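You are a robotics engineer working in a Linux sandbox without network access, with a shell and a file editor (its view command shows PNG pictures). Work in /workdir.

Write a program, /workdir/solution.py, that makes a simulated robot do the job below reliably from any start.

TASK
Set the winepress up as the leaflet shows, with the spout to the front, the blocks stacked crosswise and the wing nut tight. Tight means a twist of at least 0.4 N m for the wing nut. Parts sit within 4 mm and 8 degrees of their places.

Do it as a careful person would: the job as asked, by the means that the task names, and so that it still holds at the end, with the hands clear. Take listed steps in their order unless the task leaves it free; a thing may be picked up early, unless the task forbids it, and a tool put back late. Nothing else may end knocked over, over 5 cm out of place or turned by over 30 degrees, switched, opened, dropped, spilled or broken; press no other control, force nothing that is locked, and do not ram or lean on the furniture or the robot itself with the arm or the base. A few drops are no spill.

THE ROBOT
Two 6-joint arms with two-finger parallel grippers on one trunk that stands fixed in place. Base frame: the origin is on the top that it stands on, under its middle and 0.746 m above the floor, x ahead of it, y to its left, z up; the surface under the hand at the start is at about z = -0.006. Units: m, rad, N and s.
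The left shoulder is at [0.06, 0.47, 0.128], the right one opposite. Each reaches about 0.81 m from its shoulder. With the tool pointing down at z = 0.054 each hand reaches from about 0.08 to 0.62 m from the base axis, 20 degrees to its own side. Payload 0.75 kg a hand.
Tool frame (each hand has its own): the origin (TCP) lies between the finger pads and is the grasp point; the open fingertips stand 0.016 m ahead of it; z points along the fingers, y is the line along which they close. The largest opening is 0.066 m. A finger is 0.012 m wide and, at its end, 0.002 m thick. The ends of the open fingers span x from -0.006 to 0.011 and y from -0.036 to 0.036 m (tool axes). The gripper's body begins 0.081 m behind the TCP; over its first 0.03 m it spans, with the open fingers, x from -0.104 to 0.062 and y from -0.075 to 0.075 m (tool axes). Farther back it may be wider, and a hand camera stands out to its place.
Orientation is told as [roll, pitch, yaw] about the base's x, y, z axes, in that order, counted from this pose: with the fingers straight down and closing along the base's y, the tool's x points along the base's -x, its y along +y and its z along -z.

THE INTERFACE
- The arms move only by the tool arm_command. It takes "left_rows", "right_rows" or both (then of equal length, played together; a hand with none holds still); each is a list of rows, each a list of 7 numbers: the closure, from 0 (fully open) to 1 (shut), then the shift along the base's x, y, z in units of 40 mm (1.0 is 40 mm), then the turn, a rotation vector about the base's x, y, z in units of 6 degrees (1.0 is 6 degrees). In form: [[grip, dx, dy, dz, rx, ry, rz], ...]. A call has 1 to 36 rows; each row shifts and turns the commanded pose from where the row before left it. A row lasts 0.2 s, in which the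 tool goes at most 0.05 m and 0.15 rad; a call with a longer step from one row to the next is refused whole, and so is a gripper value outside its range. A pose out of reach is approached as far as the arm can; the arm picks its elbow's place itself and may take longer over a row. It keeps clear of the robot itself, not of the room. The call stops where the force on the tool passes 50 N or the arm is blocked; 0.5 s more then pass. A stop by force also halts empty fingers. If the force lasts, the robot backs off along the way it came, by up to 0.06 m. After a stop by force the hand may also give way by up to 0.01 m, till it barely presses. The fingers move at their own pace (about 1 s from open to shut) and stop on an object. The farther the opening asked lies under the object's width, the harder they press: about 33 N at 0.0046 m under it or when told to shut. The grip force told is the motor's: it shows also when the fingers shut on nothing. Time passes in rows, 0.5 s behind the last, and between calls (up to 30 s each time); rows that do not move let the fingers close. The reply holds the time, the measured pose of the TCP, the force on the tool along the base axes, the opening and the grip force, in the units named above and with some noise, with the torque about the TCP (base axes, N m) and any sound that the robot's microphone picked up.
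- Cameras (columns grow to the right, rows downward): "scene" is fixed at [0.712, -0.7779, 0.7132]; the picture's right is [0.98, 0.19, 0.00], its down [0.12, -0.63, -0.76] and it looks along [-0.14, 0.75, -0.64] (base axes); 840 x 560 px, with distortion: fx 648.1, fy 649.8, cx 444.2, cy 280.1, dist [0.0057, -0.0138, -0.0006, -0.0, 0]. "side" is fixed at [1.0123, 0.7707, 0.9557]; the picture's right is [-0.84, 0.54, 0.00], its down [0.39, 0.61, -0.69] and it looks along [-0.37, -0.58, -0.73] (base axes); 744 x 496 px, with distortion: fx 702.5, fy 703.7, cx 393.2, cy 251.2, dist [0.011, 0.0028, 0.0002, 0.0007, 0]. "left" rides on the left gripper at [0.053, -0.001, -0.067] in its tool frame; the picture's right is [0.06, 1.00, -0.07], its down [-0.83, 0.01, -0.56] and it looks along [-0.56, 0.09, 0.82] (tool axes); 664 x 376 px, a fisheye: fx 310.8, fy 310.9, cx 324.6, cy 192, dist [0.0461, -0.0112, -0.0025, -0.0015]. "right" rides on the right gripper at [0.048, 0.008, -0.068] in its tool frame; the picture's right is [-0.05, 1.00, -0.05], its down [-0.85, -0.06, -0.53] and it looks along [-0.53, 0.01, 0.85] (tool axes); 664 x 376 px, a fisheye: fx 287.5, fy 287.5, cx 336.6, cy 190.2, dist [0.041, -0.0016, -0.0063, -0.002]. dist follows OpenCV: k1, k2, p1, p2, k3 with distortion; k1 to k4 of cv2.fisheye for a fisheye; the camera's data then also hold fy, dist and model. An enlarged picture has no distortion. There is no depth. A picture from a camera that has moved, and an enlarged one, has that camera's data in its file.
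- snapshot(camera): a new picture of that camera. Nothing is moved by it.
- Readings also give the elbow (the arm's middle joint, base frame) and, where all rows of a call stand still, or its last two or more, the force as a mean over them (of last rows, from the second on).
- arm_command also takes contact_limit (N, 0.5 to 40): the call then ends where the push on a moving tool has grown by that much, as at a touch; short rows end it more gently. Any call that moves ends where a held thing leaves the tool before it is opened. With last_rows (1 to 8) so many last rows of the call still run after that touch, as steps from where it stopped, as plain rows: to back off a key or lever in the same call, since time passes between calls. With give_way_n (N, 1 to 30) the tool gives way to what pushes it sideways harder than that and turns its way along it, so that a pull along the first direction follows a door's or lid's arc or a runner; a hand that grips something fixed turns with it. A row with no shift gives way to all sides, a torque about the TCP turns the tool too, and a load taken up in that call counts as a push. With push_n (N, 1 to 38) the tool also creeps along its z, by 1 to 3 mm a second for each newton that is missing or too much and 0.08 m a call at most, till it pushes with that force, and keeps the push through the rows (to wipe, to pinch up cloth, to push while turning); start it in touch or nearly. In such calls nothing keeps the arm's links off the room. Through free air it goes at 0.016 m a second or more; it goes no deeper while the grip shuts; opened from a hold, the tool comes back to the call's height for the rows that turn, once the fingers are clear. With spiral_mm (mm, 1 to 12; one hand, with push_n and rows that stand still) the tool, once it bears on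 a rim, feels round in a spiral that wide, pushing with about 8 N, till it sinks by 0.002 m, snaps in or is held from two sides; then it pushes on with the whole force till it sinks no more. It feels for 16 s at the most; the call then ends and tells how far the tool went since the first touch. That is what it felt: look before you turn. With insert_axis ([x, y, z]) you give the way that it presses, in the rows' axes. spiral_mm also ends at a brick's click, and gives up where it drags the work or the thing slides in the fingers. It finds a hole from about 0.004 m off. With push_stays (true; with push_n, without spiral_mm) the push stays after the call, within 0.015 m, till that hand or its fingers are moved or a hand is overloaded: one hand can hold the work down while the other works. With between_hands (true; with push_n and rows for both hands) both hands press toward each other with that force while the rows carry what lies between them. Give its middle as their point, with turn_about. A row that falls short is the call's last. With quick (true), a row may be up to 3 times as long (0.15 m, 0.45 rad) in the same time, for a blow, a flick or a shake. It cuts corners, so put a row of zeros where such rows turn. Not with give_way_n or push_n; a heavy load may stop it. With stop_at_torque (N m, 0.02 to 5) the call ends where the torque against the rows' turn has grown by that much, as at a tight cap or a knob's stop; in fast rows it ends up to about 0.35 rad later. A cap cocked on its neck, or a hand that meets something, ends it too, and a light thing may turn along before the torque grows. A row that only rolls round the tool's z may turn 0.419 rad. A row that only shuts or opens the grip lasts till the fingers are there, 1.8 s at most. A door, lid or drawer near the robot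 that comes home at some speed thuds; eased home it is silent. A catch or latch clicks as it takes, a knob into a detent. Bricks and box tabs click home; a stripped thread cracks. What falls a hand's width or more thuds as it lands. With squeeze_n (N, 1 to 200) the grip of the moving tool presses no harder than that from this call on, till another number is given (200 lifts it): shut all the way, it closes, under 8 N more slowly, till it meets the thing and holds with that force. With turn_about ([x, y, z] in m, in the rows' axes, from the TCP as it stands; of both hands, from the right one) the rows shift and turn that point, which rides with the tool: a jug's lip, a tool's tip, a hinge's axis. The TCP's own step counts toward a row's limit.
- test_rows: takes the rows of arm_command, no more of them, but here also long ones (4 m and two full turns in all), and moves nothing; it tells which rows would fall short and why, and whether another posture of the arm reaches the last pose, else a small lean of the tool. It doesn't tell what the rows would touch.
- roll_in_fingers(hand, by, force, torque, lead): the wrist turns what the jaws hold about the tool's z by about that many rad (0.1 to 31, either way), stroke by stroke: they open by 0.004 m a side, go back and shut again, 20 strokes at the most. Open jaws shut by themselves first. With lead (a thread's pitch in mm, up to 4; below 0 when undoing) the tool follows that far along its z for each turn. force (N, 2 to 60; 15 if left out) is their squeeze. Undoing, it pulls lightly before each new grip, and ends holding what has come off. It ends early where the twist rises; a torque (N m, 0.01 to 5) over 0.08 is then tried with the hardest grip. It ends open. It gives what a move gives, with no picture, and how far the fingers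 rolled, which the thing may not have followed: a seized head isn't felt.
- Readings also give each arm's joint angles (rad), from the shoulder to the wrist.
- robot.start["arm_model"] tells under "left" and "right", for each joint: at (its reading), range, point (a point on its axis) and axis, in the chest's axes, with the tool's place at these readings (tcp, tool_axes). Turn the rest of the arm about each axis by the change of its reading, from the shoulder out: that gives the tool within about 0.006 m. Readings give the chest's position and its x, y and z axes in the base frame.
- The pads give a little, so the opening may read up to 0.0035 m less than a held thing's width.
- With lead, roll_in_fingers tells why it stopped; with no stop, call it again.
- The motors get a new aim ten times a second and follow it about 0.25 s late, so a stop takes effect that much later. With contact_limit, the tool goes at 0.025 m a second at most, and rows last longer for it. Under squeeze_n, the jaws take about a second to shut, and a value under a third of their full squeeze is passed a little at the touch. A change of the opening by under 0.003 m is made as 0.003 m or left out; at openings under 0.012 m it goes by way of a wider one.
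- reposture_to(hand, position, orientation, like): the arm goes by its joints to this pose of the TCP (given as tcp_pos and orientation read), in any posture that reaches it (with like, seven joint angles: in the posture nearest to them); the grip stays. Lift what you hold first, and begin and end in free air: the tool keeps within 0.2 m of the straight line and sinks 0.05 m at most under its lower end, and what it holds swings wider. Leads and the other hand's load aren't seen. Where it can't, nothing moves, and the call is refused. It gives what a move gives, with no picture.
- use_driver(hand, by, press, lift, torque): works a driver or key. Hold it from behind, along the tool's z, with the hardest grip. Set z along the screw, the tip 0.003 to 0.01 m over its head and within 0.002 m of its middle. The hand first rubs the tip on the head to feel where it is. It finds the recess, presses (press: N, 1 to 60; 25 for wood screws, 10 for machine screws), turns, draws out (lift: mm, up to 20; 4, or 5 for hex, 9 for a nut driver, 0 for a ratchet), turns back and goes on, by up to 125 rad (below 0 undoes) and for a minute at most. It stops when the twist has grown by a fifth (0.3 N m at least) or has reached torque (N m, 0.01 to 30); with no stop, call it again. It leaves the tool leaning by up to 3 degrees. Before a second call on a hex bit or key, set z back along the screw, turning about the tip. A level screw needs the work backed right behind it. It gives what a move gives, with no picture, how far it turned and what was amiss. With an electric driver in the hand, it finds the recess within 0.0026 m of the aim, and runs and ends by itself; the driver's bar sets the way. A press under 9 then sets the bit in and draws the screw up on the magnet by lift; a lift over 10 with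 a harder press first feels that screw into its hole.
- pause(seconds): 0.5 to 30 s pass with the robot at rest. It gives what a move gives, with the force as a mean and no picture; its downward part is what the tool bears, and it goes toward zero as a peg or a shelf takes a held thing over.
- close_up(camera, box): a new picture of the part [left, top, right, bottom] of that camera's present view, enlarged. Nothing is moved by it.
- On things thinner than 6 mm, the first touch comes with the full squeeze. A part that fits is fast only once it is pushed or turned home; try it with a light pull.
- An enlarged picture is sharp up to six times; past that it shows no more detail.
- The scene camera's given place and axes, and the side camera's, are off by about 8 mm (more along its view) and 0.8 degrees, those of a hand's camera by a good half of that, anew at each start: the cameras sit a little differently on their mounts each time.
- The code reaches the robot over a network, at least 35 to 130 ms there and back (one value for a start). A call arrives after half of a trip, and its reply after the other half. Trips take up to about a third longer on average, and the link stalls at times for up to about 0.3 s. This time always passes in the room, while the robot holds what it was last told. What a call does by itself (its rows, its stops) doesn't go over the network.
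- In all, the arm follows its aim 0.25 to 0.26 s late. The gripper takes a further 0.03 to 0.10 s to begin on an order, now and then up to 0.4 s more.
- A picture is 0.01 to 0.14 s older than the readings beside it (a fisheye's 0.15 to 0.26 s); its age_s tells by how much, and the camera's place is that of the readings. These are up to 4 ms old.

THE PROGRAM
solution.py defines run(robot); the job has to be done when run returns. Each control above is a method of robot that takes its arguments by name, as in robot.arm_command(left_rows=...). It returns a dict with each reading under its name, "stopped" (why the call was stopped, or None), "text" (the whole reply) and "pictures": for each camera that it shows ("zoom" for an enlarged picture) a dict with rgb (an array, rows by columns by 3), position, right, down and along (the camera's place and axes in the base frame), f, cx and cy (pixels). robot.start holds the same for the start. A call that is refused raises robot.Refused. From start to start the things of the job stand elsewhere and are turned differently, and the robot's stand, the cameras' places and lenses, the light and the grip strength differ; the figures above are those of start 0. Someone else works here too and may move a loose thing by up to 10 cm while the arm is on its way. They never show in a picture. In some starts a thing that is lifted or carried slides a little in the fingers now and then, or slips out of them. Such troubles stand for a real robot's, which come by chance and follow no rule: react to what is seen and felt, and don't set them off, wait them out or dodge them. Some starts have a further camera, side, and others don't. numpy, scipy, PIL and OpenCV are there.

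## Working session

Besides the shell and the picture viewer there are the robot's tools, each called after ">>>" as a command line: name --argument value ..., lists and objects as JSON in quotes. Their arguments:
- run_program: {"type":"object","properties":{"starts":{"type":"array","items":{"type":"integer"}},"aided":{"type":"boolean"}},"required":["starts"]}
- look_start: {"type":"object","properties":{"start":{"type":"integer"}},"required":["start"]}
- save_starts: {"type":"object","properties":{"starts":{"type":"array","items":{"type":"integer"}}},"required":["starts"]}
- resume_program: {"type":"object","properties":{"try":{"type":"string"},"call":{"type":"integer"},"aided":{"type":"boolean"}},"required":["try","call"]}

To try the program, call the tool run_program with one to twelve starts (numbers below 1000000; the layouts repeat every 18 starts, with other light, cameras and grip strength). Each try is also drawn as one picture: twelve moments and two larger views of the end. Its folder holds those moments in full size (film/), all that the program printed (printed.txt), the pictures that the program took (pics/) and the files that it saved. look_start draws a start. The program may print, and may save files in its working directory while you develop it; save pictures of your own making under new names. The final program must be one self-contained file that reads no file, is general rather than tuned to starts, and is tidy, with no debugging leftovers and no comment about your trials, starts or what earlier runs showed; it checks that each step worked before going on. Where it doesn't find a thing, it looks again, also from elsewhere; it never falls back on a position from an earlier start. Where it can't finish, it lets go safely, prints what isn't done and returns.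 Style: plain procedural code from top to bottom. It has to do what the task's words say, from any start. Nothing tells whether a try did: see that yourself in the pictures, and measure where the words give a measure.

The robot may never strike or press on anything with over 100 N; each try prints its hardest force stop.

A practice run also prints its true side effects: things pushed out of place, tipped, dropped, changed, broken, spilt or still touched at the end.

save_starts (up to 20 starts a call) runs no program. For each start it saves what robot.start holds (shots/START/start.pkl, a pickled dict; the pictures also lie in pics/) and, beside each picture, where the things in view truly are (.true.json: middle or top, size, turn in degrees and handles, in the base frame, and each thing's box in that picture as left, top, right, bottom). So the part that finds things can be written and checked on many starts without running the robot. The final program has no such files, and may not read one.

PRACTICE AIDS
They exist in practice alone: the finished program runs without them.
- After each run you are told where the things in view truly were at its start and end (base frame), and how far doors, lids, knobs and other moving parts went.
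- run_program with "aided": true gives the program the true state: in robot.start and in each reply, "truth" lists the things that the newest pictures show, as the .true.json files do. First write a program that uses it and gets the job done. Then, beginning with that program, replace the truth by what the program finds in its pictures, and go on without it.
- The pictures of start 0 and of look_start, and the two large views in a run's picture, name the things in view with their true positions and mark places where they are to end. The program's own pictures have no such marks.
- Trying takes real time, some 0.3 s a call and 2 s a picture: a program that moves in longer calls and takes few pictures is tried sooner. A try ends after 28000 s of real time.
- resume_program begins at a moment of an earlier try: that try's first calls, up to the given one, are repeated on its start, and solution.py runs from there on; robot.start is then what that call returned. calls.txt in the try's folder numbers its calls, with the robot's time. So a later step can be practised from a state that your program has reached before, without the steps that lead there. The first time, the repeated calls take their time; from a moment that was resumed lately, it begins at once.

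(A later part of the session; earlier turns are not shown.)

```bash
cd /workdir && sed -n 150,269p src/e_motion.py; sed -n 1,104p src/g_skills.py
```

```text
    """For each posture, how far the points of the fingertips and the load, and the arm's balls, are from other things."""
    centres, radii = body(hand, joints, opening)
    tips = TIP_POINTS + Y * opening / 2
    balls = np.zeros(centres.shape[:2])
    for group in (radii < 0.02, radii >= 0.02):
        balls[:, group] = clearance(centres[:, group], tree, 1.45 * radii[group].max() + horizon) - radii[group]
    return clearance(apply(tool(hand, joints), np.concatenate([tips, tips * [1, -1, 1], load])), tree, horizon), balls, radii


def crowding(hand, joints, opening, tree):
    """For each posture a cost that is 0 with room to spare and passes 1 about where the arm touches something."""
    tips, balls, radii = room(hand, joints, opening, tree, 0.004)
    return 0.5 * (np.maximum(1 - tips / 0.004, 0) ** 2).sum(1) + 2 * (np.maximum(1 - balls / (0.45 * radii), 0) ** 2).sum(1)


def least_room(hand, joints, opening, tree):
    name = held(hand)
    load = apply(state["belief"][name], skin(name)[:400]) if name else np.zeros((0, 3))
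    return np.hstack(room(hand, joints, opening, tree, BERTH, load)[:2]).min(1, initial=BERTH)


def arms_apart(hand, joints, other_joints):
    """The least distance between one arm in any of these postures and the other arm."""
    (mine, my_radii), (its, its_radii) = body(hand, joints, FULL_OPENING), body(other(hand), other_joints, FULL_OPENING)
    return np.nanmin(norm(mine[:, :, None] - its) - my_radii[:, None] - its_radii, initial=1.0)


def lifted(hand, pose, height):
    """The pose raised, and drawn toward the shoulder as far as it takes to keep the wrist within reach."""
    wrist = apply(pose, -HAND_LENGTH * Z) - SHOULDER[hand]
    reach = max(norm(wrist), 0.555)
    excess = max(norm(wrist[:2]) - np.sqrt(max(reach ** 2 - (wrist[2] + height) ** 2, 0.02)), 0)
    return frame(-excess * unit(wrist * [1, 1, 0])) @ raised(pose, height)


def tilted_out(hand, pose, angles):
    """A pose tilted so that the fingers point farther away from the shoulder, by each of these angles. That brings the wrist nearer."""
    return nudged(pose, angles[:, None] * np.r_[0, 0, 0, unit(np.cross(pose[:3, 3] - SHOULDER[hand], Z))])


def too_heavy(hand, pose):
    """Whether at this tool pose the shoulder may be too weak to lift the held part. It can still hold it and lower it."""
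    return overload(joints_for(hand, pose), 1.1 * state["mass"][kind(held(hand))]) > 0


def eased(hand, pose):
    """The pose tilted outward by a few degrees if that keeps the elbow from stretching, or lets the shoulder go on downward only."""
    poses, wanted = tilted_out(hand, pose, EASINGS), 6 * DEG * too_heavy(hand, pose)
    return poses[(strain(joints_for(hand, poses), 0.2) + 25 * np.abs(EASINGS - wanted)).argmin()]


def between(hand, start, end, count):
    """So many postures from one to another. Where the arm can, it keeps a held basket level, or that would slide in the fingers."""
    path = np.linspace(start, end, count)
    if held(hand) != "basket":
        return path
    poses = tool(hand, path)
    leans = np.cross((poses @ state["belief"]["basket"])[:, :3, 2], Z)
    excess = unit(leans) * np.maximum(norm(leans) - norm(leans[[0, -1]]).max() - 0.03, 0)[:, None]
    level = joints_for(hand, nudged(poses, np.c_[0 * excess, excess]))
    return level if np.isfinite(strain(level, spare=0)).all() else path


def route(hand, corners, stride):
    """Joint angles through these corners, in steps that move the tool by about a stride."""
    check_reach(hand, np.isfinite(corners))
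    path = []
    for start, end in zip(corners, corners[1:]):
        poses = links(hand, between(hand, start, end, 6))[2]
        steps = np.array([difference(b, a) for a, b in zip(poses, poses[1:])])
        count = int(np.ceil(max(norm(steps[:, :3]).sum(), norm(steps[:, 3:]).sum() / 4, np.abs(end - start).max() / 5) / stride - 0.05))
        path += list(between(hand, start, end, count + 1)[1:])
    return np.array(path or [corners[-1]])


def exits(hand, joints, tree):
    """Ways out from a posture as lists of postures: upward by some heights, also after a step into the roomiest direction."""
    pose, firsts, ways = tool(hand, joints), [[joints]], []
    for step in ((0.035, 0.035), (0.05, 0.01), (0.085, 0.01)):
        steps = swept(step, np.arange(12) * np.pi / 6 + heading(pose))
        paths = [joints_for(hand, frame(steps * part) @ pose) for part in (0.25, 0.5, 0.75, 1)]
        usable = np.isfinite(strain(np.array(paths), spare=0)).all(0)
        if usable.any():
            free = sum(np.sqrt(np.maximum(least_room(hand, path[usable], reading(hand, "finger_gap"), tree), 0)) for path in paths)
            firsts.append([joints, paths[-1][usable][(free - 0.003 * strain(paths[-1][usable], spare=0)).argmax()]])
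    for first in firsts:
        ups = [joints_for(hand, lifted(hand, tool(hand, first[-1]), height)) for height in (0.04, 0.1, 0.16, 0.22, 0.28)]
        ways += [first] + [first + [up] for up in ups if np.isfinite(strain(up, spare=0))]
    return ways


def travel(hand, pose):
    """Goes to a pose by a short way that keeps the arm and its load clear."""
    start, end, tree = read_joints(hand), joints_for(hand, pose), obstacles(held(hand))
    check_reach(hand, np.isfinite(strain(end, spare=0)))
    ends = np.array([start, end])
    free_at_ends = least_room(hand, ends, reading(hand, "finger_gap"), tree)

    def length(way):
        return norm(np.diff(tool(hand, np.array(way))[:, :3, 3], axis=0)).sum()

    def risk(way):
        path = route(hand, way, 0.012)
        from_ends = norm(tool(hand, path)[:, None, :3, 3] - tool(hand, ends)[:, :3, 3])
        wanted = (free_at_ends + from_ends / 3).min(1, initial=BERTH)
        free = least_room(hand, path, reading(hand, "finger_gap"), tree)
        blocked = (free < np.minimum(wanted - 0.006, 0.004)).any() or arms_apart(hand, path[2::3], read_joints(other(hand))) < 0.025
        return np.inf if blocked else (np.maximum(wanted - free, 0) ** 3).sum() / 0.02 ** 3

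    outs, ins = [[(risk(way), way) for way in exits(hand, joints, tree)] for joints in ends]
    ways = [(a + b + length(out + back[::-1]), out, back) for a, out in outs for b, back in ins]
    best = (np.inf, None)
    for least, out, back in sorted(ways, key=lambda way: way[0]):
        if least < best[0]:
            best = min(best, (least + risk([out[-1], back[-1]]), out + back[::-1]), key=lambda way: way[0])
    if best[1] is None:
        raise Trouble(f"no free way for the {hand} arm")
    drive(hand, route(hand, best[1], 0.018 if held(hand) else 0.028))


# ---------------------------------------------------------------- watching

JUMP = np.array([0.007] * 3 + [0.1] * 3)
FAR_JUMP = np.array([0.04] * 3 + [0.2] * 3)
FLAT = np.array([1, 1, 0, 0, 0, 1])
POOR_MATCH = 0.22


def learn(view):
    """Fits the fingers with what they hold and the things that lie about. Gives how well each one matches.

    The stand answers for all that is on it.
    """
    groups, matches = [fingers(hand) + known([held(hand)]) for hand in sorted(HANDS, key=lambda hand: hand != view["camera"])], {}
    groups.insert(int(view["camera"] in HANDS), [name for name in known(THINGS[2:]) if not carrier(name)])
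    for group in filter(None, groups):
        matches.update(fit(view, group))
    if matches.keys() & stack():
        matches["stand"] = max(matches.get(name, 0) for name in stack())
    state["matches"].update(matches)
    return matches


def views_of(name, hand, *further, radius=0.12):
    """The whole view of a hand's camera, and enlarged views of a thing from further cameras."""
    return [picture(hand), *filter(None, [picture(camera, middle_of(name), radius) for camera in further])]


def jumped(name, views, jump):
    """Where a thing is if it has jumped, as from a slip or a push, and matches clearly better there. The stand takes its load along."""
    names, calm, scores = stack() if name == "stand" else [name], saved(), []
    shown = sorted(((visible_edges(view, names)[2].sum(), view) for view in views), key=lambda pair: -pair[0])
    for spread in (0 * jump, jump * (FLAT if name == "stand" else 1)):
        loosen(names, spread, middle_of(name))
        matches = [np.mean(list(fit(view, names).values()) or 0) for _, view in shown]
        scores.append(np.average([*matches, 0], weights=[*(weight for weight, _ in shown), 10]))
        found = {part: state["belief"][part] for part in names}
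        state.update(calm)
    return found if scores[1] > max(scores[0] + 0.06, GOOD_MATCH) else {}


def follow(suspects, views, jump=JUMP):
    """Learns from pictures in which these things may have jumped. Gives the best match of each one that should show."""
    before, matches = saved(), [learn(view) for view in views]
    jumps = list(filter(None, [jumped(name, views, jump) for name in suspects]))
    if jumps:
        state.update(before)
        for found in jumps:
            state["belief"].update(found)
            loosen(list(found), JUMP / 3 * (FLAT if "stand" in found else 1))
        matches = [learn(view) for view in views]
    return {name: max(match.get(name, 0) for match in matches) for name in set().union(*matches)}


def check_turn(name, views):
    """Sets the belief right if a round thing is turned otherwise than it says."""
    pose = best_turned(name, state["belief"][name], views, 0.12)
    if norm(difference(pose, state["belief"][name])) > 0.01:
        state["belief"][name] = pose
        loosen([name], [0.001, 0.001, 0, 0, 0, 0.1])
        follow([name], views)


def sees(name, hand, *further, jump=JUMP):
    """Whether any of these cameras shows a thing about where it is believed."""
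    views = views_of(name, hand, *further, radius=0.1 + 3 * jump[0])
    shows = follow([name], views, jump * (1 if carrier(name) else FLAT)).get(name, 0) >= GOOD_MATCH
    if shows and name in ("pan", "basket") and len(views) > 2:
        check_turn(name, views)
    return shows


def forget(names):
    for name in names:
        del state["belief"][name], state["matches"][name]
    raise Trouble(f"the {kind(names[0])} is not where it was")


def check_places(hand):
    """Looks again at whatever matched poorly of late. A part that is gone is forgotten, and the press is sought nearby."""
    for name in known(THINGS[2:]):
        doubted = state["matches"].get(name, 1) < POOR_MATCH and not carrier(name) and name not in state["seats"]
        if doubted and not sees(name, hand, "scene"):
            if name == "stand":
                sees(name, other(hand), "scene", hand, jump=FAR_JUMP)
                raise Trouble("the stand is not where it was")
            forget([name])


def find_again(name, hand):
    """Makes sure from nearby that a thing and its neighbours still are where they were."""
    loosen([name], 0.001 * SLID)
    if not sees(name, hand):
        state["matches"][name] = 0
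    check_places(hand)


def stand_by(hand, busy_poses, swing=0.0):
    """Parks a hand where its camera watches the stand, out of the way of these poses of the other hand."""
    centre, busy = place("stand")[:3, 3], joints_for(other(hand), np.array(busy_poses))
    azimuth = bearing(hand, centre) - swing * np.sign(SHOULDER[hand][1])
    for distance, tilt in ((0.22, 32), (0.28, 35), (0.34, 35), (0.40, 20)):
        pose = frame(centre + 0.29 * Z) @ about(Z, azimuth) @ frame(-distance * X) @ pointing(0, tilt * DEG)
        if np.isfinite(strain(joints_for(hand, pose), 0)) and arms_apart(other(hand), busy, joints_for(hand, pose)) > 0.07:
```

```bash
cd /workdir && export OMP_NUM_THREADS=1 OPENBLAS_NUM_THREADS=1; grep "travel" runs/061_start214/log.txt | sed -n 14,24p; echo; grep "travel\|PICK" runs/061_start232/log.txt | sed -n 6,24p; cat > tmp/t215.py <<'EOF'
exec(open('dev/off.py').read())
np.set_printoptions(precision=1)
E=[]
for d in sorted(glob.glob('runs/04[3-9]_*')+glob.glob('runs/05*')+glob.glob('runs/06*')):
    if not os.path.exists(d+'/drives.pkl') or not os.path.exists(d+'/end.pkl'): continue
    restore(d[5:],'end')
    for D in drives(d[5:]):
        if 'travel' in D['by'][-3:] and len(D['path'])>2:
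            h=D['h']; P=links(h,D['path'])[2]; e=difference(links(h,D['q'])[2],P[-1])[:3]*1e3
            E.append((norm(e),d[5:],D['c'],h,D['held'],e,(D['q']-D['path'][-1])/DEG,np.diff(D['path'][-4:],axis=0)[:,:3].T/DEG,'grasp' in D['by']))
n=np.array([e[0] for e in E if e[-1]]); print(len(E),len(n),np.percentile(n,[50,75,90,95,99,100]))
z=np.array([e[5][2] for e in E if e[-1]]); print(np.percentile(z,[0,1,5,10,25,50,75,90,100]))
for e in sorted([e for e in E if e[-1]],key=lambda e:e[5][2])[:14]: print('%.0f'%e[0],*e[1:7],str(e[7]).replace('\n',''))
EOF
python3 tmp/t215.py
```

```text
c36 t93   travel right [-1.7  1.   3.4  0.3  0.3  0.2]
c41 t103   travel right [ 0.9  1.5 -0.9  0.3  0.3  0.3]
c44 t110   travel left [ -3.4   3.6 -13.5   0.8   0.6   0.1]
c49 t124   travel left [-2.  -2.7 -2.4 -3.2 -1.1 -0.8]
c61 t150   travel left [ -3.5   7.4 -28.3  -0.6  -0.6   0.1]
c69 t170   travel left [-1.3  0.7 -1.  -2.6 -1.7 -0.9]
c75 t189   travel left [ -0.5   5.7 -20.6  -0.5  -0.2   0.4]
c81 t195   travel left [ 2.9 -3.1  5.3  0.2 -0.3  0.4]
c83 t198   travel left [-1.   1.6  3.  -0.6 -0.3 -0. ]
c85 t202   travel right [ 0.8 -0.  -7.1 -0.7  0.3  0.3]
c87 t205   travel right [-0.5  0.2  3.   0.4 -0.1  0.1]

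c16 t49   travel right [ 0.1 -1.8 -2.7  0.1  0.2 -0.1]
c18 t49 PICK block 3 left at [584.2  46.4   7.4] grip [-0.  0. 11.] tilt 45 wall 106
c20 t69   travel left [-2.8  4.3 -9.3  1.2  0.4 -0.1]
c31 t90   travel left [-1.8 -0.3 -0.5 -0.8  1.4 -0.7]
c43 t111   travel left [ 3.  -1.4  4.4  0.5 -0.5  0.3]
c45 t116   travel right [-2.3 -1.1 -6.   0.2  1.2  0.5]
c64 t137   travel left [ 0.1 -1.  -0.3 -0.   0.1  0.2]
c67 t144   travel right [ 0.9  2.1  4.7 -0.4 -0.3  0. ]
c71 t144 PICK pan right at [ 445.2 -346.4    7.7] grip [-18.7  69.8  14.8] tilt 37 wall 228
c72 t150   travel right [-2.1  1.1 -0.9  0.3  1.   0.1]
c76 t154   travel left [-0.2 -0.9 -3.5  1.3  0.1 -0.3]
c78 t158   travel left [ 0.5  0.9  4.8 -1.  -0.4  0.1]
c80 t164   travel right [ 1.8  2.  -5.1 -1.8  1.   0.4]
c82 t167   travel right [-0.6 -0.8  2.9  0.4  0.3  0. ]
c87 t187   travel left [-0.  -0.1 -6.4  0.4  0.3  0.2]
c88 t187 PICK pan right at [ 450.3 -263.4    7.9] grip [-18.7  69.8  14.8] tilt 37 wall 279
c89 t192   travel right [-1.7 -2.6 -2.2  0.5  1.8  0. ]
c98 t209   travel right [ 3.9  2.5 -5.2 -0.9  0.2  0. ]
c137 t257   travel right [ 3.7  1.5  6.2 -1.3 -0.9  0.2]
1614 460 [ 5.9  9.1 12.  15.4 21.8 29.8]
[-28.6 -13.6 -10.7  -9.7  -7.   -2.4   2.    6.9  23.8]
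30 061_start214 61 left None [ -3.5   7.4 -28.6] [ 0.2 -0.   6.1  3.6 -6.1 -5. ] [[-1.1 -1.1 -1.1] [-3.3 -3.3 -3.3] [ 6.6  6.6  6.6]]
21 061_start214 75 left None [ -0.5   5.8 -20.7] [ 0.4  0.3  3.8  2.  -3.9 -3.3] [[-1.1 -1.1 -1.1] [-3.2 -3.2 -3.2] [ 6.6  6.6  6.6]]
16 045_start1905 19 left None [ -4.6   2.8 -15.2] [ 0.2  0.9  1.5 -0.8  0.3  0.7] [[ 1.8 -1.9 -1.9] [ 4.2  1.8  1.8] [-2.7  0.3  0.3]]
16 044_start1833 19 left None [ -6.    1.1 -15.2] [-0.   0.7  1.9 -0.9 -0.2  1.3] [[ 1.8 -1.9 -1.9] [ 4.2  1.8  1.8] [-2.6  0.3  0.3]]
14 044_start1812 73 right None [ -3.5  -1.3 -14. ] [-0.3  1.1  0.6  1.1  0.5 -1.2] [[ 0.6  0.6  0.6] [ 3.1  3.1  3.1] [-0.7 -0.7 -0.7]]
14 061_start214 44 left None [ -3.3   3.8 -13.4] [-0.1  0.5  1.5  1.  -0.6 -1.3] [[-1.5 -1.5 -1.5] [ 3.2  3.2  3.2] [-1.3 -1.3 -1.3]]
14 044_start1851 70 right None [ -2.6  -2.7 -13.3] [ 0.1  0.6  1.4 -1.9 -0.2  1.9] [[ 2.   2.   2. ] [ 2.7  2.7  2.7] [-1.  -1.  -1. ]]
13 047_start1804 361 right None [ -0.4  -1.1 -13. ] [-0.1  0.6  1.3  0.8 -0.6 -1.1] [[-1.7 -1.7 -1.7] [ 3.7  3.7  3.7] [-2.2 -2.2 -2.2]]
13 047_start65 217 left None [ -1.    3.1 -12.6] [ 0.   0.6  1.   0.3 -0.6 -0.4] [[-1.2 -1.2 -1.2] [ 4.   4.   4. ] [-2.2 -2.2 -2.2]]
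13 044_start1815 19 left None [ -2.4   3.9 -12.2] [ 0.5  0.9  0.9 -0.7  0.6  0.5] [[ 1.8 -1.9 -1.9] [ 4.2  1.8  1.8] [-2.6  0.2  0.2]]
13 050_start103 239 left None [ -3.   5. -12.] [ 0.2  0.2  1.8  0.5 -0.8 -0.5] [[ 0.8 -0.8 -0.8] [ 3.9  4.2  4.2] [-2.1 -3.8 -3.8]]
12 046_start1803 282 left None [ -1.6   3.4 -11.7] [ 0.4  1.   0.1 -1.1  0.4  1.3] [[ 0.3  0.3  0.3] [ 2.2  2.2  2.2] [-0.9 -0.9 -0.9]]
12 047_start73 19 left None [ -2.3   3.8 -11.6] [ 0.3  0.6  1.1 -0.8  0.1  1.1] [[ 1.3  1.3  1.3] [ 3.8  3.8  3.8] [-1.2 -1.2 -1.2]]
13 044_start1833 76 right None [ -3.9  -4.7 -11.5] [ 0.   0.   2.3 -3.2 -0.3  3.4] [[ 2.   2.   2. ] [ 2.5  2.5  2.5] [-0.7 -0.7 -0.7]]
```

View /workdir/tmp/a.png

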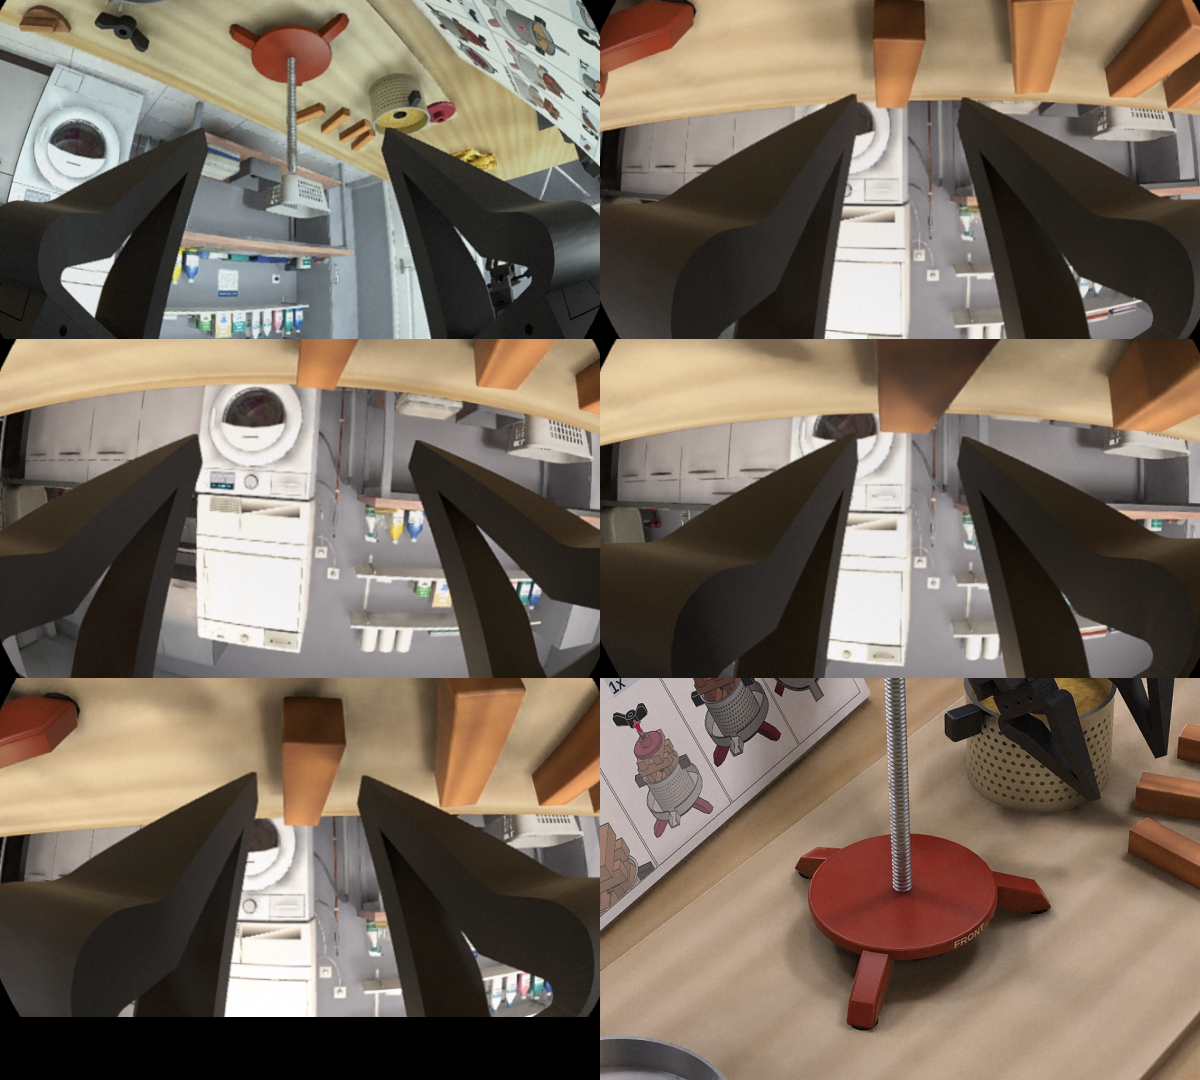

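```bash
cd /workdir && grep -n "def backed_off" -A14 src/*.py | cut -d- -f3-; grep -n "def grip_crowding" -A16 src/f_plan.py | cut -d- -f2-; grep -n "def body" -B14 -A16 src/*.py | cut -d- -f3-
```

```text
src/f_plan.py:51:def backed_off(pose):
    """From where a hand looks at its grip before it takes it, and where it goes after letting go."""
    return raised(pose, 0.025) @ frame(Z * -0.045)


def poised(pose):
    """From where a hand has its last look, just short of its grip."""
    return raised(pose, 0.016) @ frame(Z * -0.01)


def overload(joints, mass):
    """A cost that grows as lifting this mass takes the shoulder to the end of its strength."""
    upper, fore, pose = links("left", joints)
    elbow, wrist, tcp = [norm((at - upper)[..., :2, 3]) for at in (fore, fore @ frame(X * FOREARM), pose)]
    return np.fmax((7 * elbow + 15 * wrist + (4 + 11.8 * mass) * tcp - 15) / 0.4, 0) ** 2
86:def grip_crowding(name, pose, hand, tools, rise, tree):
    """The crowding of tool poses by the other things, on the way in and up too, and by the gripped thing at its pose."""
    ways = [tools, *np.linspace(poised(tools), backed_off(tools), 3), *[raised(tools, height) for height in np.arange(rise, 0, -0.05)]]
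    ways = joints_for(hand, np.array(ways))
    by_others = np.max([crowding(hand, way, opening_for(name), tree) for way in ways], 0)
    total = by_others + 0.5 * crowding(hand, ways[0], opening_for(name), cKDTree(apply(pose, skin(name))))
    return total + np.clip(total - 1, 0, 3)


def level_poses(name, spots):
    """Upright poses of a part over each of these spots, turned every way."""
    return (frame(spots)[:, None] @ about(Z, np.arange(0, 360, 30) * DEG) @ frame(-skin(name).mean(0) * [1, 1, 0])).reshape(-1, 4, 4)


def free_poses(name, tree):
    """Poses on the board at which a part can be put down to be gripped anew."""
    grid = np.array([(x, y, 0) for x in np.linspace(-0.33, 0.33, 13) for y in (-0.11, -0.04, 0.04, 0.11)])
def beads(*strings):
    """Rows of x, y, z and radius for strings of balls, each given in mm as (start, end, radius, count)."""
    return np.concatenate([np.linspace((*a, radius), (*b, radius), count) for a, b, radius, count in strings]) / 1000


UPPER_BEADS = beads(((0, 0, 0), (0, 0, 40), 62, 2), ((0, 0, 90), (0, 0, 240), 32, 7), ((5, 0, 285), (60, 0, 300), 55, 3))
FORE_BEADS = beads(((40, 0, 0), (60, 0, 0), 50, 2), ((100, 0, 0), (300, 0, 0), 33, 9))
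HAND_BEADS = beads(((0, 0, -180), (0, 0, -150), 33, 2), ((-10, 0, -125), (-10, 0, -105), 28, 2), ((3, -62, -85), (3, 62, -85), 22, 9),
                   ((-8, -64, -89), (-8, 64, -89), 22, 2), ((14, -64, -89), (14, 64, -89), 22, 2),
                   ((-52, 0, -121), (-60, 0, -121), 14, 2), ((-76, -10, -120), (-76, 10, -120), 16, 2),
                   ((-95, -10, -108), (-95, 10, -108), 16, 2))
FINGER_BEADS = beads(((-10, 14, -32), (10, 14, -32), 10, 3), ((-15, 16, -48), (22, 16, -48), 12, 4), ((-7, 16, -64), (14, 16, -64), 12, 2))


src/b_shapes.py:296:def body(hand, joints, opening):
    """Centres and radii of balls that fill an arm, all but its fingertips, for one posture or for many."""
    upper, fore, _ = links(hand, joints + state["belief"][f"joints {hand}"])
    one_finger = FINGER_BEADS + [0, opening / 2, 0, 0]
    camera = [*apply(state["belief"][f"camera {hand}"], Z * -0.011), 0.0105]
    at_tool = np.vstack([HAND_BEADS, one_finger, one_finger * [1, -1, 1, 1], camera])
    groups = ((upper, UPPER_BEADS), (fore, FORE_BEADS), (tool(hand, joints), at_tool))
    return (np.concatenate([apply(pose, balls[:, :3]) for pose, balls in groups], -2),
            np.concatenate([balls[:, 3] for _, balls in groups]))


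def fingers(hand):
    return [f"finger- {hand}", f"finger+ {hand}"]


def other(hand):
    return "left" if hand == "right" else "right"
```

```bash
cd /workdir && export OMP_NUM_THREADS=1 OPENBLAS_NUM_THREADS=1; python3 - <<'EOF'
p='src/e_motion.py'
s=open(p).read()
old='''def settle(hand, pose, level=0.0009, height=0.0015):
    """Glides to a pose and corrects a few times, until the readings are within these bounds of it."""
    for count in range(5):
'''
new='''def retreat(hand, pose):
    """Takes a blocked hand back to this pose. The parts near it may have been pushed, and are to be looked at again."""
    for name in known(PARTS):
        if norm(middle_of(name) - apply(tool(hand), -0.08 * Z)) < 0.15:
            state["matches"][name] = 0
    glide(hand, pose)


def settle(hand, pose, level=0.0009, height=0.0015):
    """Glides to a pose and corrects a few times, until the readings are within these bounds of it."""
    start = tool(hand)
    for count in range(5):
'''
assert old in s; s=s.replace(old,new)
old='''> 0.011:
            raise Trouble(f"something is in'''
new='''> 0.011:
            if not held(hand):
                retreat(hand, start)
            raise Trouble(f"something is in'''
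assert old in s; s=s.replace(old,new)
old='''    drive(hand, route(hand, best[1], 0.018 if held(hand) else 0.028))
'''
new='''    path = route(hand, best[1], 0.018 if held(hand) else 0.028)
    for leg in np.split(path, [-2] if len(path) > 4 and free_at_ends[1] < BERTH and not held(hand) else []):
        drive(hand, leg)
'''
assert old in s; s=s.replace(old,new)
old='''    """Goes to a pose by a short way that keeps the arm and its load clear."""
'''
new='''    """Goes to a pose by a short way that keeps the arm and its load clear.

    The arm strays over a long way, so an empty hand stops and corrects before it comes near anything.
    """
'''
assert old in s; s=s.replace(old,new)
open(p,'w').write(s)
EOF
cat > tmp/t216.py <<'EOF'
exec(open('dev/off.py').read())
np.set_printoptions(precision=2)
restore('061_start214',42)
for D in drives('061_start214'):
    if D['c'] in(44,61,75):
        P=links('left',D['path'])[2]
        print(D['c'],'elbow',D['path'][:,2],'wrist reach',norm(P[:,:3,3]-HAND_LENGTH*P[:,:3,2]-SHOULDER['left']).round(3),'tcp reach',norm(P[:,:3,3]-SHOULDER['left']),'z',P[:,2,3],'q4',D['path'][:,4])
print([len(a) for a in np.split(np.zeros((7,6)),[-2])],[len(a) for a in np.split(np.zeros((7,6)),[])])
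E=[]
for d in sorted(glob.glob('runs/04[3-9]_*')+glob.glob('runs/05*')+glob.glob('runs/06*')):
    if not os.path.exists(d+'/drives.pkl') or not os.path.exists(d+'/end.pkl'): continue
    restore(d[5:],'end')
    for D in drives(d[5:]):
        if 'travel' in D['by'][-3:]:
            h=D['h']; P=links(h,D['path'])[2]; e=difference(links(h,D['q'])[2],P[-1])[:3]*1e3
            E.append((len(P),D['path'][:,2].min(),norm(e),e[2],D['held'] is None,P[-1,2,3]-P[max(-len(P),-3),2,3],norm(P[:,:3,3]-SHOULDER[h]).max()))
E=np.array(E)
for a,b in((0,.85),(.85,.9),(.9,.95),(.95,1),(1,1.1),(1.1,3)):
    m=(E[:,1]>=a)&(E[:,1]<b)
    if m.any(): print('elbow',a,b,m.sum(),np.percentile(E[m,2],[50,90,100]))
for a,b in((1,3),(3,5),(5,8),(8,12),(12,99)):
    m=(E[:,0]>=a)&(E[:,0]<b)&(E[:,4]==1)
    print('len',a,b,m.sum(),np.percentile(E[m,3],[0,5,50,95,100]), 'down',np.percentile(E[m&(E[:,5]<-.015),3],[0,5,50,95,100]) if (m&(E[:,5]<-.015)).any() else '')
EOF
python3 tmp/t216.py
```

```text
44 elbow [1.62 1.6  1.58 1.56 1.53 1.51 1.49 1.47 1.44 1.42 1.4  1.38 1.36 1.33 1.31 1.29] wrist reach [0.46 0.46 0.47 0.47 0.47 0.48 0.48 0.49 0.49 0.49 0.5  0.5  0.51 0.51 0.51 0.52] tcp reach [0.35 0.37 0.39 0.41 0.43 0.45 0.47 0.49 0.51 0.52 0.54 0.56 0.58 0.59 0.61 0.63] z [0.27 0.27 0.26 0.25 0.24 0.22 0.21 0.2  0.19 0.18 0.16 0.15 0.13 0.12 0.1  0.08] q4 [1.6  1.54 1.48 1.42 1.36 1.3  1.24 1.18 1.12 1.06 1.   0.94 0.88 0.82 0.76 0.7 ]
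61 elbow [0.99 0.94 0.89 0.83 0.95 1.07 1.18] wrist reach [0.56 0.56 0.57 0.57 0.56 0.55 0.53] tcp reach [0.69 0.68 0.67 0.66 0.65 0.64 0.62] z [0.07 0.08 0.09 0.1  0.1  0.09 0.09] q4 [0.69 0.79 0.88 0.97 0.93 0.89 0.84]
75 elbow [1.01 0.96 0.9  0.84 0.95 1.07 1.18] wrist reach [0.56 0.56 0.57 0.57 0.56 0.55 0.53] tcp reach [0.68 0.67 0.67 0.66 0.65 0.64 0.62] z [0.08 0.09 0.09 0.1  0.1  0.09 0.09] q4 [0.71 0.8  0.88 0.97 0.93 0.88 0.84]
[5, 2] [7]
elbow 0 0.85 18 [ 4.79 12.59 29.78]
elbow 0.85 0.9 45 [ 6.6  10.45 14.29]
elbow 0.9 0.95 52 [ 5.03 11.46 25.44]
elbow 0.95 1 156 [ 4.39  7.19 24.82]
elbow 1 1.1 247 [ 4.6   7.67 20.84]
elbow 1.1 3 1141 [ 5.17 11.66 24.66]
len 1 3 31 [-5.06 -3.16  0.52  7.07 13.53] down 
len 3 5 116 [-6.   -5.07 -0.62  4.69 13.9 ] down [-0.24 -0.24 -0.24 -0.24 -0.24]
len 5 8 174 [-28.62  -8.69   1.72  17.66  21.07] down [-11.51 -10.46   2.11  18.4   18.86]
len 8 12 487 [-12.98  -9.03   2.8   16.92  24.58] down [-12.98 -11.08  -8.17  -0.66   2.19]
len 12 99 460 [-15.22 -10.67  -1.77  15.99  25.1 ] down [-15.22 -11.58  -2.78   9.93  23.81]
```

```bash
cd /workdir && export OMP_NUM_THREADS=1 OPENBLAS_NUM_THREADS=1; python3 - <<'EOF'
p='src/e_motion.py'
s=open(p).read()
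old='''    for leg in np.split(path, [-2] if len(path) > 4 and free_at_ends[1] < BERTH and not held(hand) else []):
        drive(hand, leg)
'''
new='''    if len(path) > 3 and free_at_ends[1] < BERTH and not held(hand):
        drive(hand, path[:-2])
        path = route(hand, path[-3:], 0.012)
    drive(hand, path)
'''
assert old in s; s=s.replace(old,new)
old='so an empty hand stops and corrects before it comes near anything.'
new='so an empty hand stops before it comes near anything, and goes on slowly.'
assert old in s; s=s.replace(old,new)
open(p,'w').write(s)
EOF
cat > tmp/t217.py <<'EOF'
exec(open('dev/off.py').read())
E=[]
for d in sorted(glob.glob('runs/04[3-9]_*')+glob.glob('runs/05*')+glob.glob('runs/06*')):
    if not os.path.exists(d+'/drives.pkl') or not os.path.exists(d+'/end.pkl'): continue
    restore(d[5:],'end')
    for D in drives(d[5:]):
        if 'glide' in D['by'][-3:] and D['held'] is None and len(D['path'])>2:
            h=D['h']; P=links(h,D['path'])[2]; e=difference(links(h,D['q'])[2],P[-1])[:3]*1e3
            if P[-1,2,3]-P[-3,2,3]<-.01: E.append(e[2])
print(len(E),np.percentile(E,[0,5,50,95,100]))
EOF
python3 tmp/t217.py; diff -r src tmp/src_bak15; grep -n "settle(\|travel(" src/*.py | cut -c1-170; sed -n 1,40p dev/fake.py | cut -c1-200
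```

```text
1303 [-9.1  -4.94 -0.95  3.91 25.83]
Only in src: a_geometry.py
Only in src: b_shapes.py
Only in src: c_vision.py
Only in src: e_motion.py
Only in src: f_plan.py
Only in src: g_search.py
Only in src: g_skills.py
Only in src: h_nut.py
Only in src: z_run.py
src/e_motion.py:105:def settle(hand, pose, level=0.0009, height=0.0015):
src/e_motion.py:252:def travel(hand, pose):
src/g_skills.py:108:        travel(hand, pose)
src/g_skills.py:149:    travel(hand, start)
src/g_skills.py:152:    settle(hand, poised(place(name) @ grip), 0.002, 0.004)
src/g_skills.py:154:    settle(hand, place(name) @ grip, 0.0015)
src/g_skills.py:213:    travel(hand, holding(hand, pose))
src/g_skills.py:236:    settle(hand, placing(hand, raised(pose, 0.006)), 0.003, 0.002)
src/g_skills.py:245:    settle(hand, holding(hand, pose), 0.004, 0.006)
src/g_skills.py:257:        settle(hand, placing(hand, on_stand(goal, height)))
src/g_skills.py:289:        travel(hand, eased(hand, holding(hand, on_stand(goal @ beside, hover + 0.018))))
src/g_skills.py:307:        settle(hand, holding(hand, on_stand(*stages[-1])), 0.001, 0.0018 if name in BLOCKS else 0.003)
src/h_nut.py:106:    settle(hand, cranking(name, stance, angles)[0], 0.004, 0.003)
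src/h_nut.py:140:    travel(hand, backed_off(cranking(name, stance, angles)[0]))
src/h_nut.py:204:    settle(hand, over_nut(hand, roll - PLAY, swings[0], 0.04), 0.003, 0.005)
src/h_nut.py:205:    settle(hand, over_nut(hand, roll - PLAY, swings[0]), 0.0015)
src/h_nut.py:226:    travel(hand, over_nut(hand, 0, 0, OVER_WINGS))
src/z_run.py:17:                travel(hand, pose)
# fake.py N...: runs the whole program with perfect arms and sight (planning and control flow only)
exec(open('dev/off.py').read())
class Refused(Exception): pass
def setq(h,q):
    p=links(h,q)[2]; r={k:v for k,v in state['reply'].items() if k not in HANDS}
    state['reply']=dict(r,**{f'{h}_tcp_pos':p[:3,3],f'{h}_orientation':Rotation.from_matrix((p@FINGERS_DOWN)[:3,:3]).as_euler('xyz'),f'{h}_joint angles':np.insert(q*JOINT_SIGNS[h],2,0)})
def drive(h,path): assert np.isfinite(np.array(path)).all(),'nan path'; setq(h,np.array(path[-1])); N[0]+=1
def send(h,steps):
    state['reply']=dict(state['reply'],**{f'{h}_finger_gap':max((1-state['closure'][h])*.066,WIDTHS[kind(G[0])][0]*scale()-.001 if G[0] else 0)})
_grasp=grasp; G=[None]; N=[0]; OUT=[]
def grasp(n,h,g):
    G[0]=n; OUT.append(f"{'>' if carrier(n) else n[:2]}{h[0].upper()}{np.degrees(np.arccos(min(1,-g[2,2]))):.0f}")
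    q=joints_for(h,np.array([place(n)@g,backed_off(place(n)@g)])); 
    for k in known(THINGS[1:]):
        if k!=n:
            c,r=body(h,q,opening_for(n)); d=(cKDTree(apply(place(k),skin(k))).query(c)[0]-r).min()
            if d<.006 and n not in stack(): OUT.append(f'<{k[:2]}{"*"*(k in stack())}{d*1e3:.0f}>')
    try: _grasp(n,h,g)
    finally: G[0]=None
_put_down=put_down
def put_down(*a): OUT.append('~'); _put_down(*a)
_best=best_plan
def best_plan(*a):
    r=_best(*a)
    if r[0]>4: OUT.append('(%.1f)'%r[0])
    return r
def picture(c,*a): return dict(camera=c,reply=state['reply'])
def learn(v,*a):
    m=dict.fromkeys(known(THINGS[2:]),.7); state['matches'].update(m); return m
def fit(*a): pass
def jumped(*a): return {}
def best_turned(n,p,v,*a):
    return p
def pointed(n,p):
    OUT.append('point'); h=min(HANDS,key=lambda h:norm(p[:3,3]-SHOULDER[h])); return p@about(Z,bearing(h,p[:3,3])-heading(p))
def prepared(*a): pass
def weigh(h): pass
def paleness(v): return [2,1,1]
def find_things(*a):
    state['belief']['size'][0]=s
```

```bash
cd /workdir && export OMP_NUM_THREADS=1 OPENBLAS_NUM_THREADS=1; python3 build.py final; diff dev/final_v3.py solution.py; cp solution.py dev/final_v4.py; python3 tmp/unused.py | head -3; cat > tmp/block.py <<'EOF'
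_drive=drive; K=[0]
def drive(h,path):
    import traceback
    by=[f.name for f in traceback.extract_stack()]
    if 'settle' in by and 'retreat' not in by and ('grasp' in by and G[0] in BLOCKS and K[0]<2 or 'wind' in by and K[0]<4):
        K[0]+=1; return _drive(h,[joints_for(h,raised(tool(h,path[-1]),.02))])
    if 'retreat' in by: OUT.append('RETREAT %s'%[k for k,v in state['matches'].items() if v==0])
    _drive(h,path)
EOF
(PATCH=tmp/block.py timeout 400 python3 dev/fake.py 16 > tmp/f16.txt 2>&1 &) ; sleep 6; timeout 400 python3 dev/fake.py 3 > tmp/f3.txt 2>&1; sleep 25; cut -c1-900 tmp/f16.txt tmp/f3.txt
```

```text
824a825,832
> def retreat(hand, pose):
>     """Takes a blocked hand back to this pose. The parts near it may have been pushed, and are to be looked at again."""
>     for name in known(PARTS):
>         if norm(middle_of(name) - apply(tool(hand), -0.08 * Z)) < 0.15:
>             state["matches"][name] = 0
>     glide(hand, pose)
> 
> 
826a835
>     start = tool(hand)
831a841,842
>             if not held(hand):
>                 retreat(hand, start)
970c981,984
<     """Goes to a pose by a short way that keeps the arm and its load clear."""
---
>     """Goes to a pose by a short way that keeps the arm and its load clear.
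> 
>     The arm strays over a long way, so an empty hand stops before it comes near anything, and goes on slowly.
>     """
995c1009,1013
<     drive(hand, route(hand, best[1], 0.018 if held(hand) else 0.028))
---
>     path = route(hand, best[1], 0.018 if held(hand) else 0.028)
>     if len(path) > 3 and free_at_ends[1] < BERTH and not held(hand):
>         drive(hand, path[:-2])
>         path = route(hand, path[-3:], 0.012)
>     drive(hand, path)
unused top: ['run']
find_leaflet unused ['score'] undefined []
146
16 (12.7) blL52 <bl4> RETREAT ['basket', 'block 1', 'block 2'] [Mishap: something is in the left hand's way.] (12.7) blL37 ~ (5.2) stR52 paR37 (4.9) baL52 (4.0) >R52 moR52 <nu5> (6.2) moR27 (6.2) ~ moR45 >L52 (7.3) blL45 (5.2) ~ blL52 blL45 >R45 blL52 <bl4> blL52 <pl5> >R45 plL61 nuR37 RETREAT ['nut'] [Mishap: something is in the right hand's way.] OK 310 moves 63s
3 stL52 paR37 baL45 moR30 moR45 (4.2) blL27 (4.0) ~ blL52 blL37 blL37 blL45 plL45 nuR45 OK 246 moves 55s
```

```bash
cd /workdir && cat > dev/e19.py <<'EOF'
def _run(robot):
    begin(robot)
    for hand in HANDS: fit(prepared(state["lenses"][hand], hand), fingers(hand))
    attempt(survey); attempt(slide_between_arms)
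EOF
python3 build.py dev/tools.py dev/hooks.py dev/e19.py
```

```text
(no output)
```

>>> run_program --starts '[214,250]' --aided true

```text
start 214: the program ran to its end; ended at 184 s after 88 calls; force stops 0; side effects: none; picture: runs/062_start214/film.png
truly, at the start (base frame, m): winepress stand middle [0.448, -0.093, 0.111], turned 80.0 degrees; juice pan middle [0.459, -0.341, 0.022], turned 91.0 degrees; pulp basket middle [0.416, 0.119, 0.044], turned 40.0 degrees; half moon board middle [0.387, -0.491, 0.023], turned 132.0 degrees; half moon board middle [0.628, -0.445, 0.023], turned -160.0 degrees; press block middle [0.584, 0.051, 0.018], turned -9.0 degrees; press block middle [0.559, 0.113, 0.018], turned 16.0 degrees; press block middle [0.555, 0.177, 0.018], turned -170.0 degrees; press block middle [0.567, 0.229, 0.018], turned -156.0 degrees; pressure plate middle [0.379, 0.25, 0.02], turned -69.0 degrees; wing nut middle [0.575, -0.313, 0.025], turned 78.0 degrees; winepress leaflet middle [0.202, -0.098, 0.13], turned 94.0 degrees; yellow t-shirt middle [0.423, 0.622, 0.029], its own corners (two of the hem, then the upper outer ends) [[0.502, 0.625, -0.002], [0.43, 0.618, -0.002], [0.376, 0.722, -0.002], [0.476, 0.544, -0.002]], the middle of its top edge [0.34, 0.646, 0.002], 21% lying open; winepress work board middle [0.496, -0.11, 0.003], turned 89.0 degrees
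truly, at the end (base frame, m): winepress stand middle [0.438, -0.048, 0.111], turned 83.0 degrees; juice pan middle [0.459, -0.341, 0.022], turned 91.0 degrees; pulp basket middle [0.416, 0.119, 0.044], turned 40.0 degrees; half moon board middle [0.387, -0.49, 0.023], turned 132.0 degrees; half moon board middle [0.628, -0.444, 0.023], turned -160.0 degrees; press block middle [0.464, 0.22, 0.018], turned -60.0 degrees; press block middle [0.559, 0.113, 0.018], turned 16.0 degrees; press block middle [0.555, 0.178, 0.018], turned -170.0 degrees; press block middle [0.567, 0.23, 0.018], turned -156.0 degrees; pressure plate middle [0.379, 0.251, 0.02], turned -69.0 degrees; wing nut middle [0.575, -0.312, 0.025], turned 78.0 degrees; winepress work board middle [0.496, -0.11, 0.003], turned 89.0 degrees; winepress leaflet middle [0.202, -0.098, 0.13], turned 94.0 degrees

start 250: the program ran to its end; ended at 152 s after 67 calls; force stops 0; side effects: none; picture: runs/062_start250/film.png
truly, at the start (base frame, m): winepress stand middle [0.448, -0.093, 0.111], turned 80.0 degrees; juice pan middle [0.459, -0.341, 0.022], turned 91.0 degrees; pulp basket middle [0.416, 0.118, 0.044], turned 40.0 degrees; half moon board middle [0.387, -0.491, 0.023], turned 132.0 degrees; half moon board middle [0.628, -0.445, 0.023], turned -160.0 degrees; press block middle [0.584, 0.051, 0.018], turned -9.0 degrees; press block middle [0.559, 0.113, 0.018], turned 16.0 degrees; press block middle [0.555, 0.177, 0.018], turned -170.0 degrees; press block middle [0.567, 0.229, 0.018], turned -156.0 degrees; pressure plate middle [0.379, 0.25, 0.02], turned -69.0 degrees; wing nut middle [0.575, -0.313, 0.025], turned 78.0 degrees; yellow t-shirt middle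 [0.423, 0.622, 0.029], its own corners (two of the hem, then the upper outer ends) [[0.502, 0.625, -0.002], [0.43, 0.618, -0.002], [0.376, 0.722, -0.002], [0.476, 0.544, -0.002]], the middle of its top edge [0.34, 0.646, 0.002], 21% lying open; winepress leaflet middle [0.202, -0.098, 0.13], turned 94.0 degrees; winepress work board middle [0.496, -0.11, 0.003], turned 89.0 degrees
truly, at the end (base frame, m): winepress stand middle [0.429, -0.05, 0.111], turned 85.0 degrees; juice pan middle [0.459, -0.341, 0.022], turned 91.0 degrees; pulp basket middle [0.416, 0.119, 0.044], turned 40.0 degrees; half moon board middle [0.387, -0.49, 0.023], turned 132.0 degrees; half moon board middle [0.628, -0.445, 0.023], turned -160.0 degrees; press block middle [0.462, 0.219, 0.018], turned -91.0 degrees; press block middle [0.558, 0.113, 0.018], turned 16.0 degrees; press block middle [0.555, 0.177, 0.018], turned -170.0 degrees; press block middle [0.567, 0.229, 0.018], turned -156.0 degrees; pressure plate middle [0.379, 0.25, 0.02], turned -69.0 degrees; wing nut middle [0.575, -0.313, 0.025], turned 78.0 degrees; winepress work board middle [0.496, -0.11, 0.003], turned 89.0 degrees; winepress leaflet middle [0.202, -0.098, 0.13], turned 94.0 degrees
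```

```bash
cd /workdir && for n in 214 250; do grep "PICK" -A12 runs/062_start$n/log.txt | grep -v look | cut -c1-130; done; python3 build.py final && cmp solution.py dev/final_v4.py && wc solution.py; free -m
```

```text
c42 t102 PICK block 3 left at [585.2  51.6   7.6] grip [21.1  0.  11. ] tilt 45 wall 160
c45 t112   travel left [-0.1 -0.6 -4.8  0.2  0.3  0.2]
c47 t114   glide left [-2.8  1.  -0.  -0.2  0.1 -0.2]
c48 t115   glide left [ 2.   0.8  3.3 -0.2 -0.2  0.2]
c49 t117   glide left [ 1.6 -0.3  3.  -0.4 -0.2 -0.2]
c51 t119   glide left [-0.7 -0.5  1.5  0.  -0.3 -0.2]
c52 t120   shut left 0.0179
c53 t123   glide left [ 1.7 -1.5  1.9 -0.2 -0.4  0.1]
c53 t123  mass 0.020
c54 t123 PLAN 0.0 left block 3 goal
c18 t53 PICK block 3 left at [584.3  50.2   7.8] grip [10.6  0.  11. ] tilt 45 wall 107
c20 t71   travel left [ 2.3  0.1  0.1 -0.2 -0.4  0.1]
c23 t75   glide left [-1.2  1.4 -0.3 -0.3 -0.   0.2]
c25 t77   glide left [-1.5  0.4  2.6 -0.   0.  -0.4]
c26 t78   glide left [ 0.9 -0.   4.  -0.4 -0.2  0.6]
c27 t80   glide left [ 0.7  0.   2.9 -0.4 -0.3  0.3]
c28 t81   glide left [ 0.2  0.1 -0.2  0.1  0.  -0. ]
c29 t83   shut left 0.018
c30 t85   glide left [ 0.6 -2.1  1.8 -0.3 -0.  -0.1]
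c30 t85  mass 0.020
  2262  13944 109607 solution.py
               total        used        free      shared  buff/cache   available
Mem:            3983         383        3276          13         600        3600
Swap:              0           0           0
```

```bash
cd /workdir && cmp solution.py dev/final_v4.py && md5sum solution.py && grep -c "truth\|pickle\|imwrite" solution.py
```

```text
40e4edbd56cdf240eaf0a62b62e954fb  solution.py
0
```

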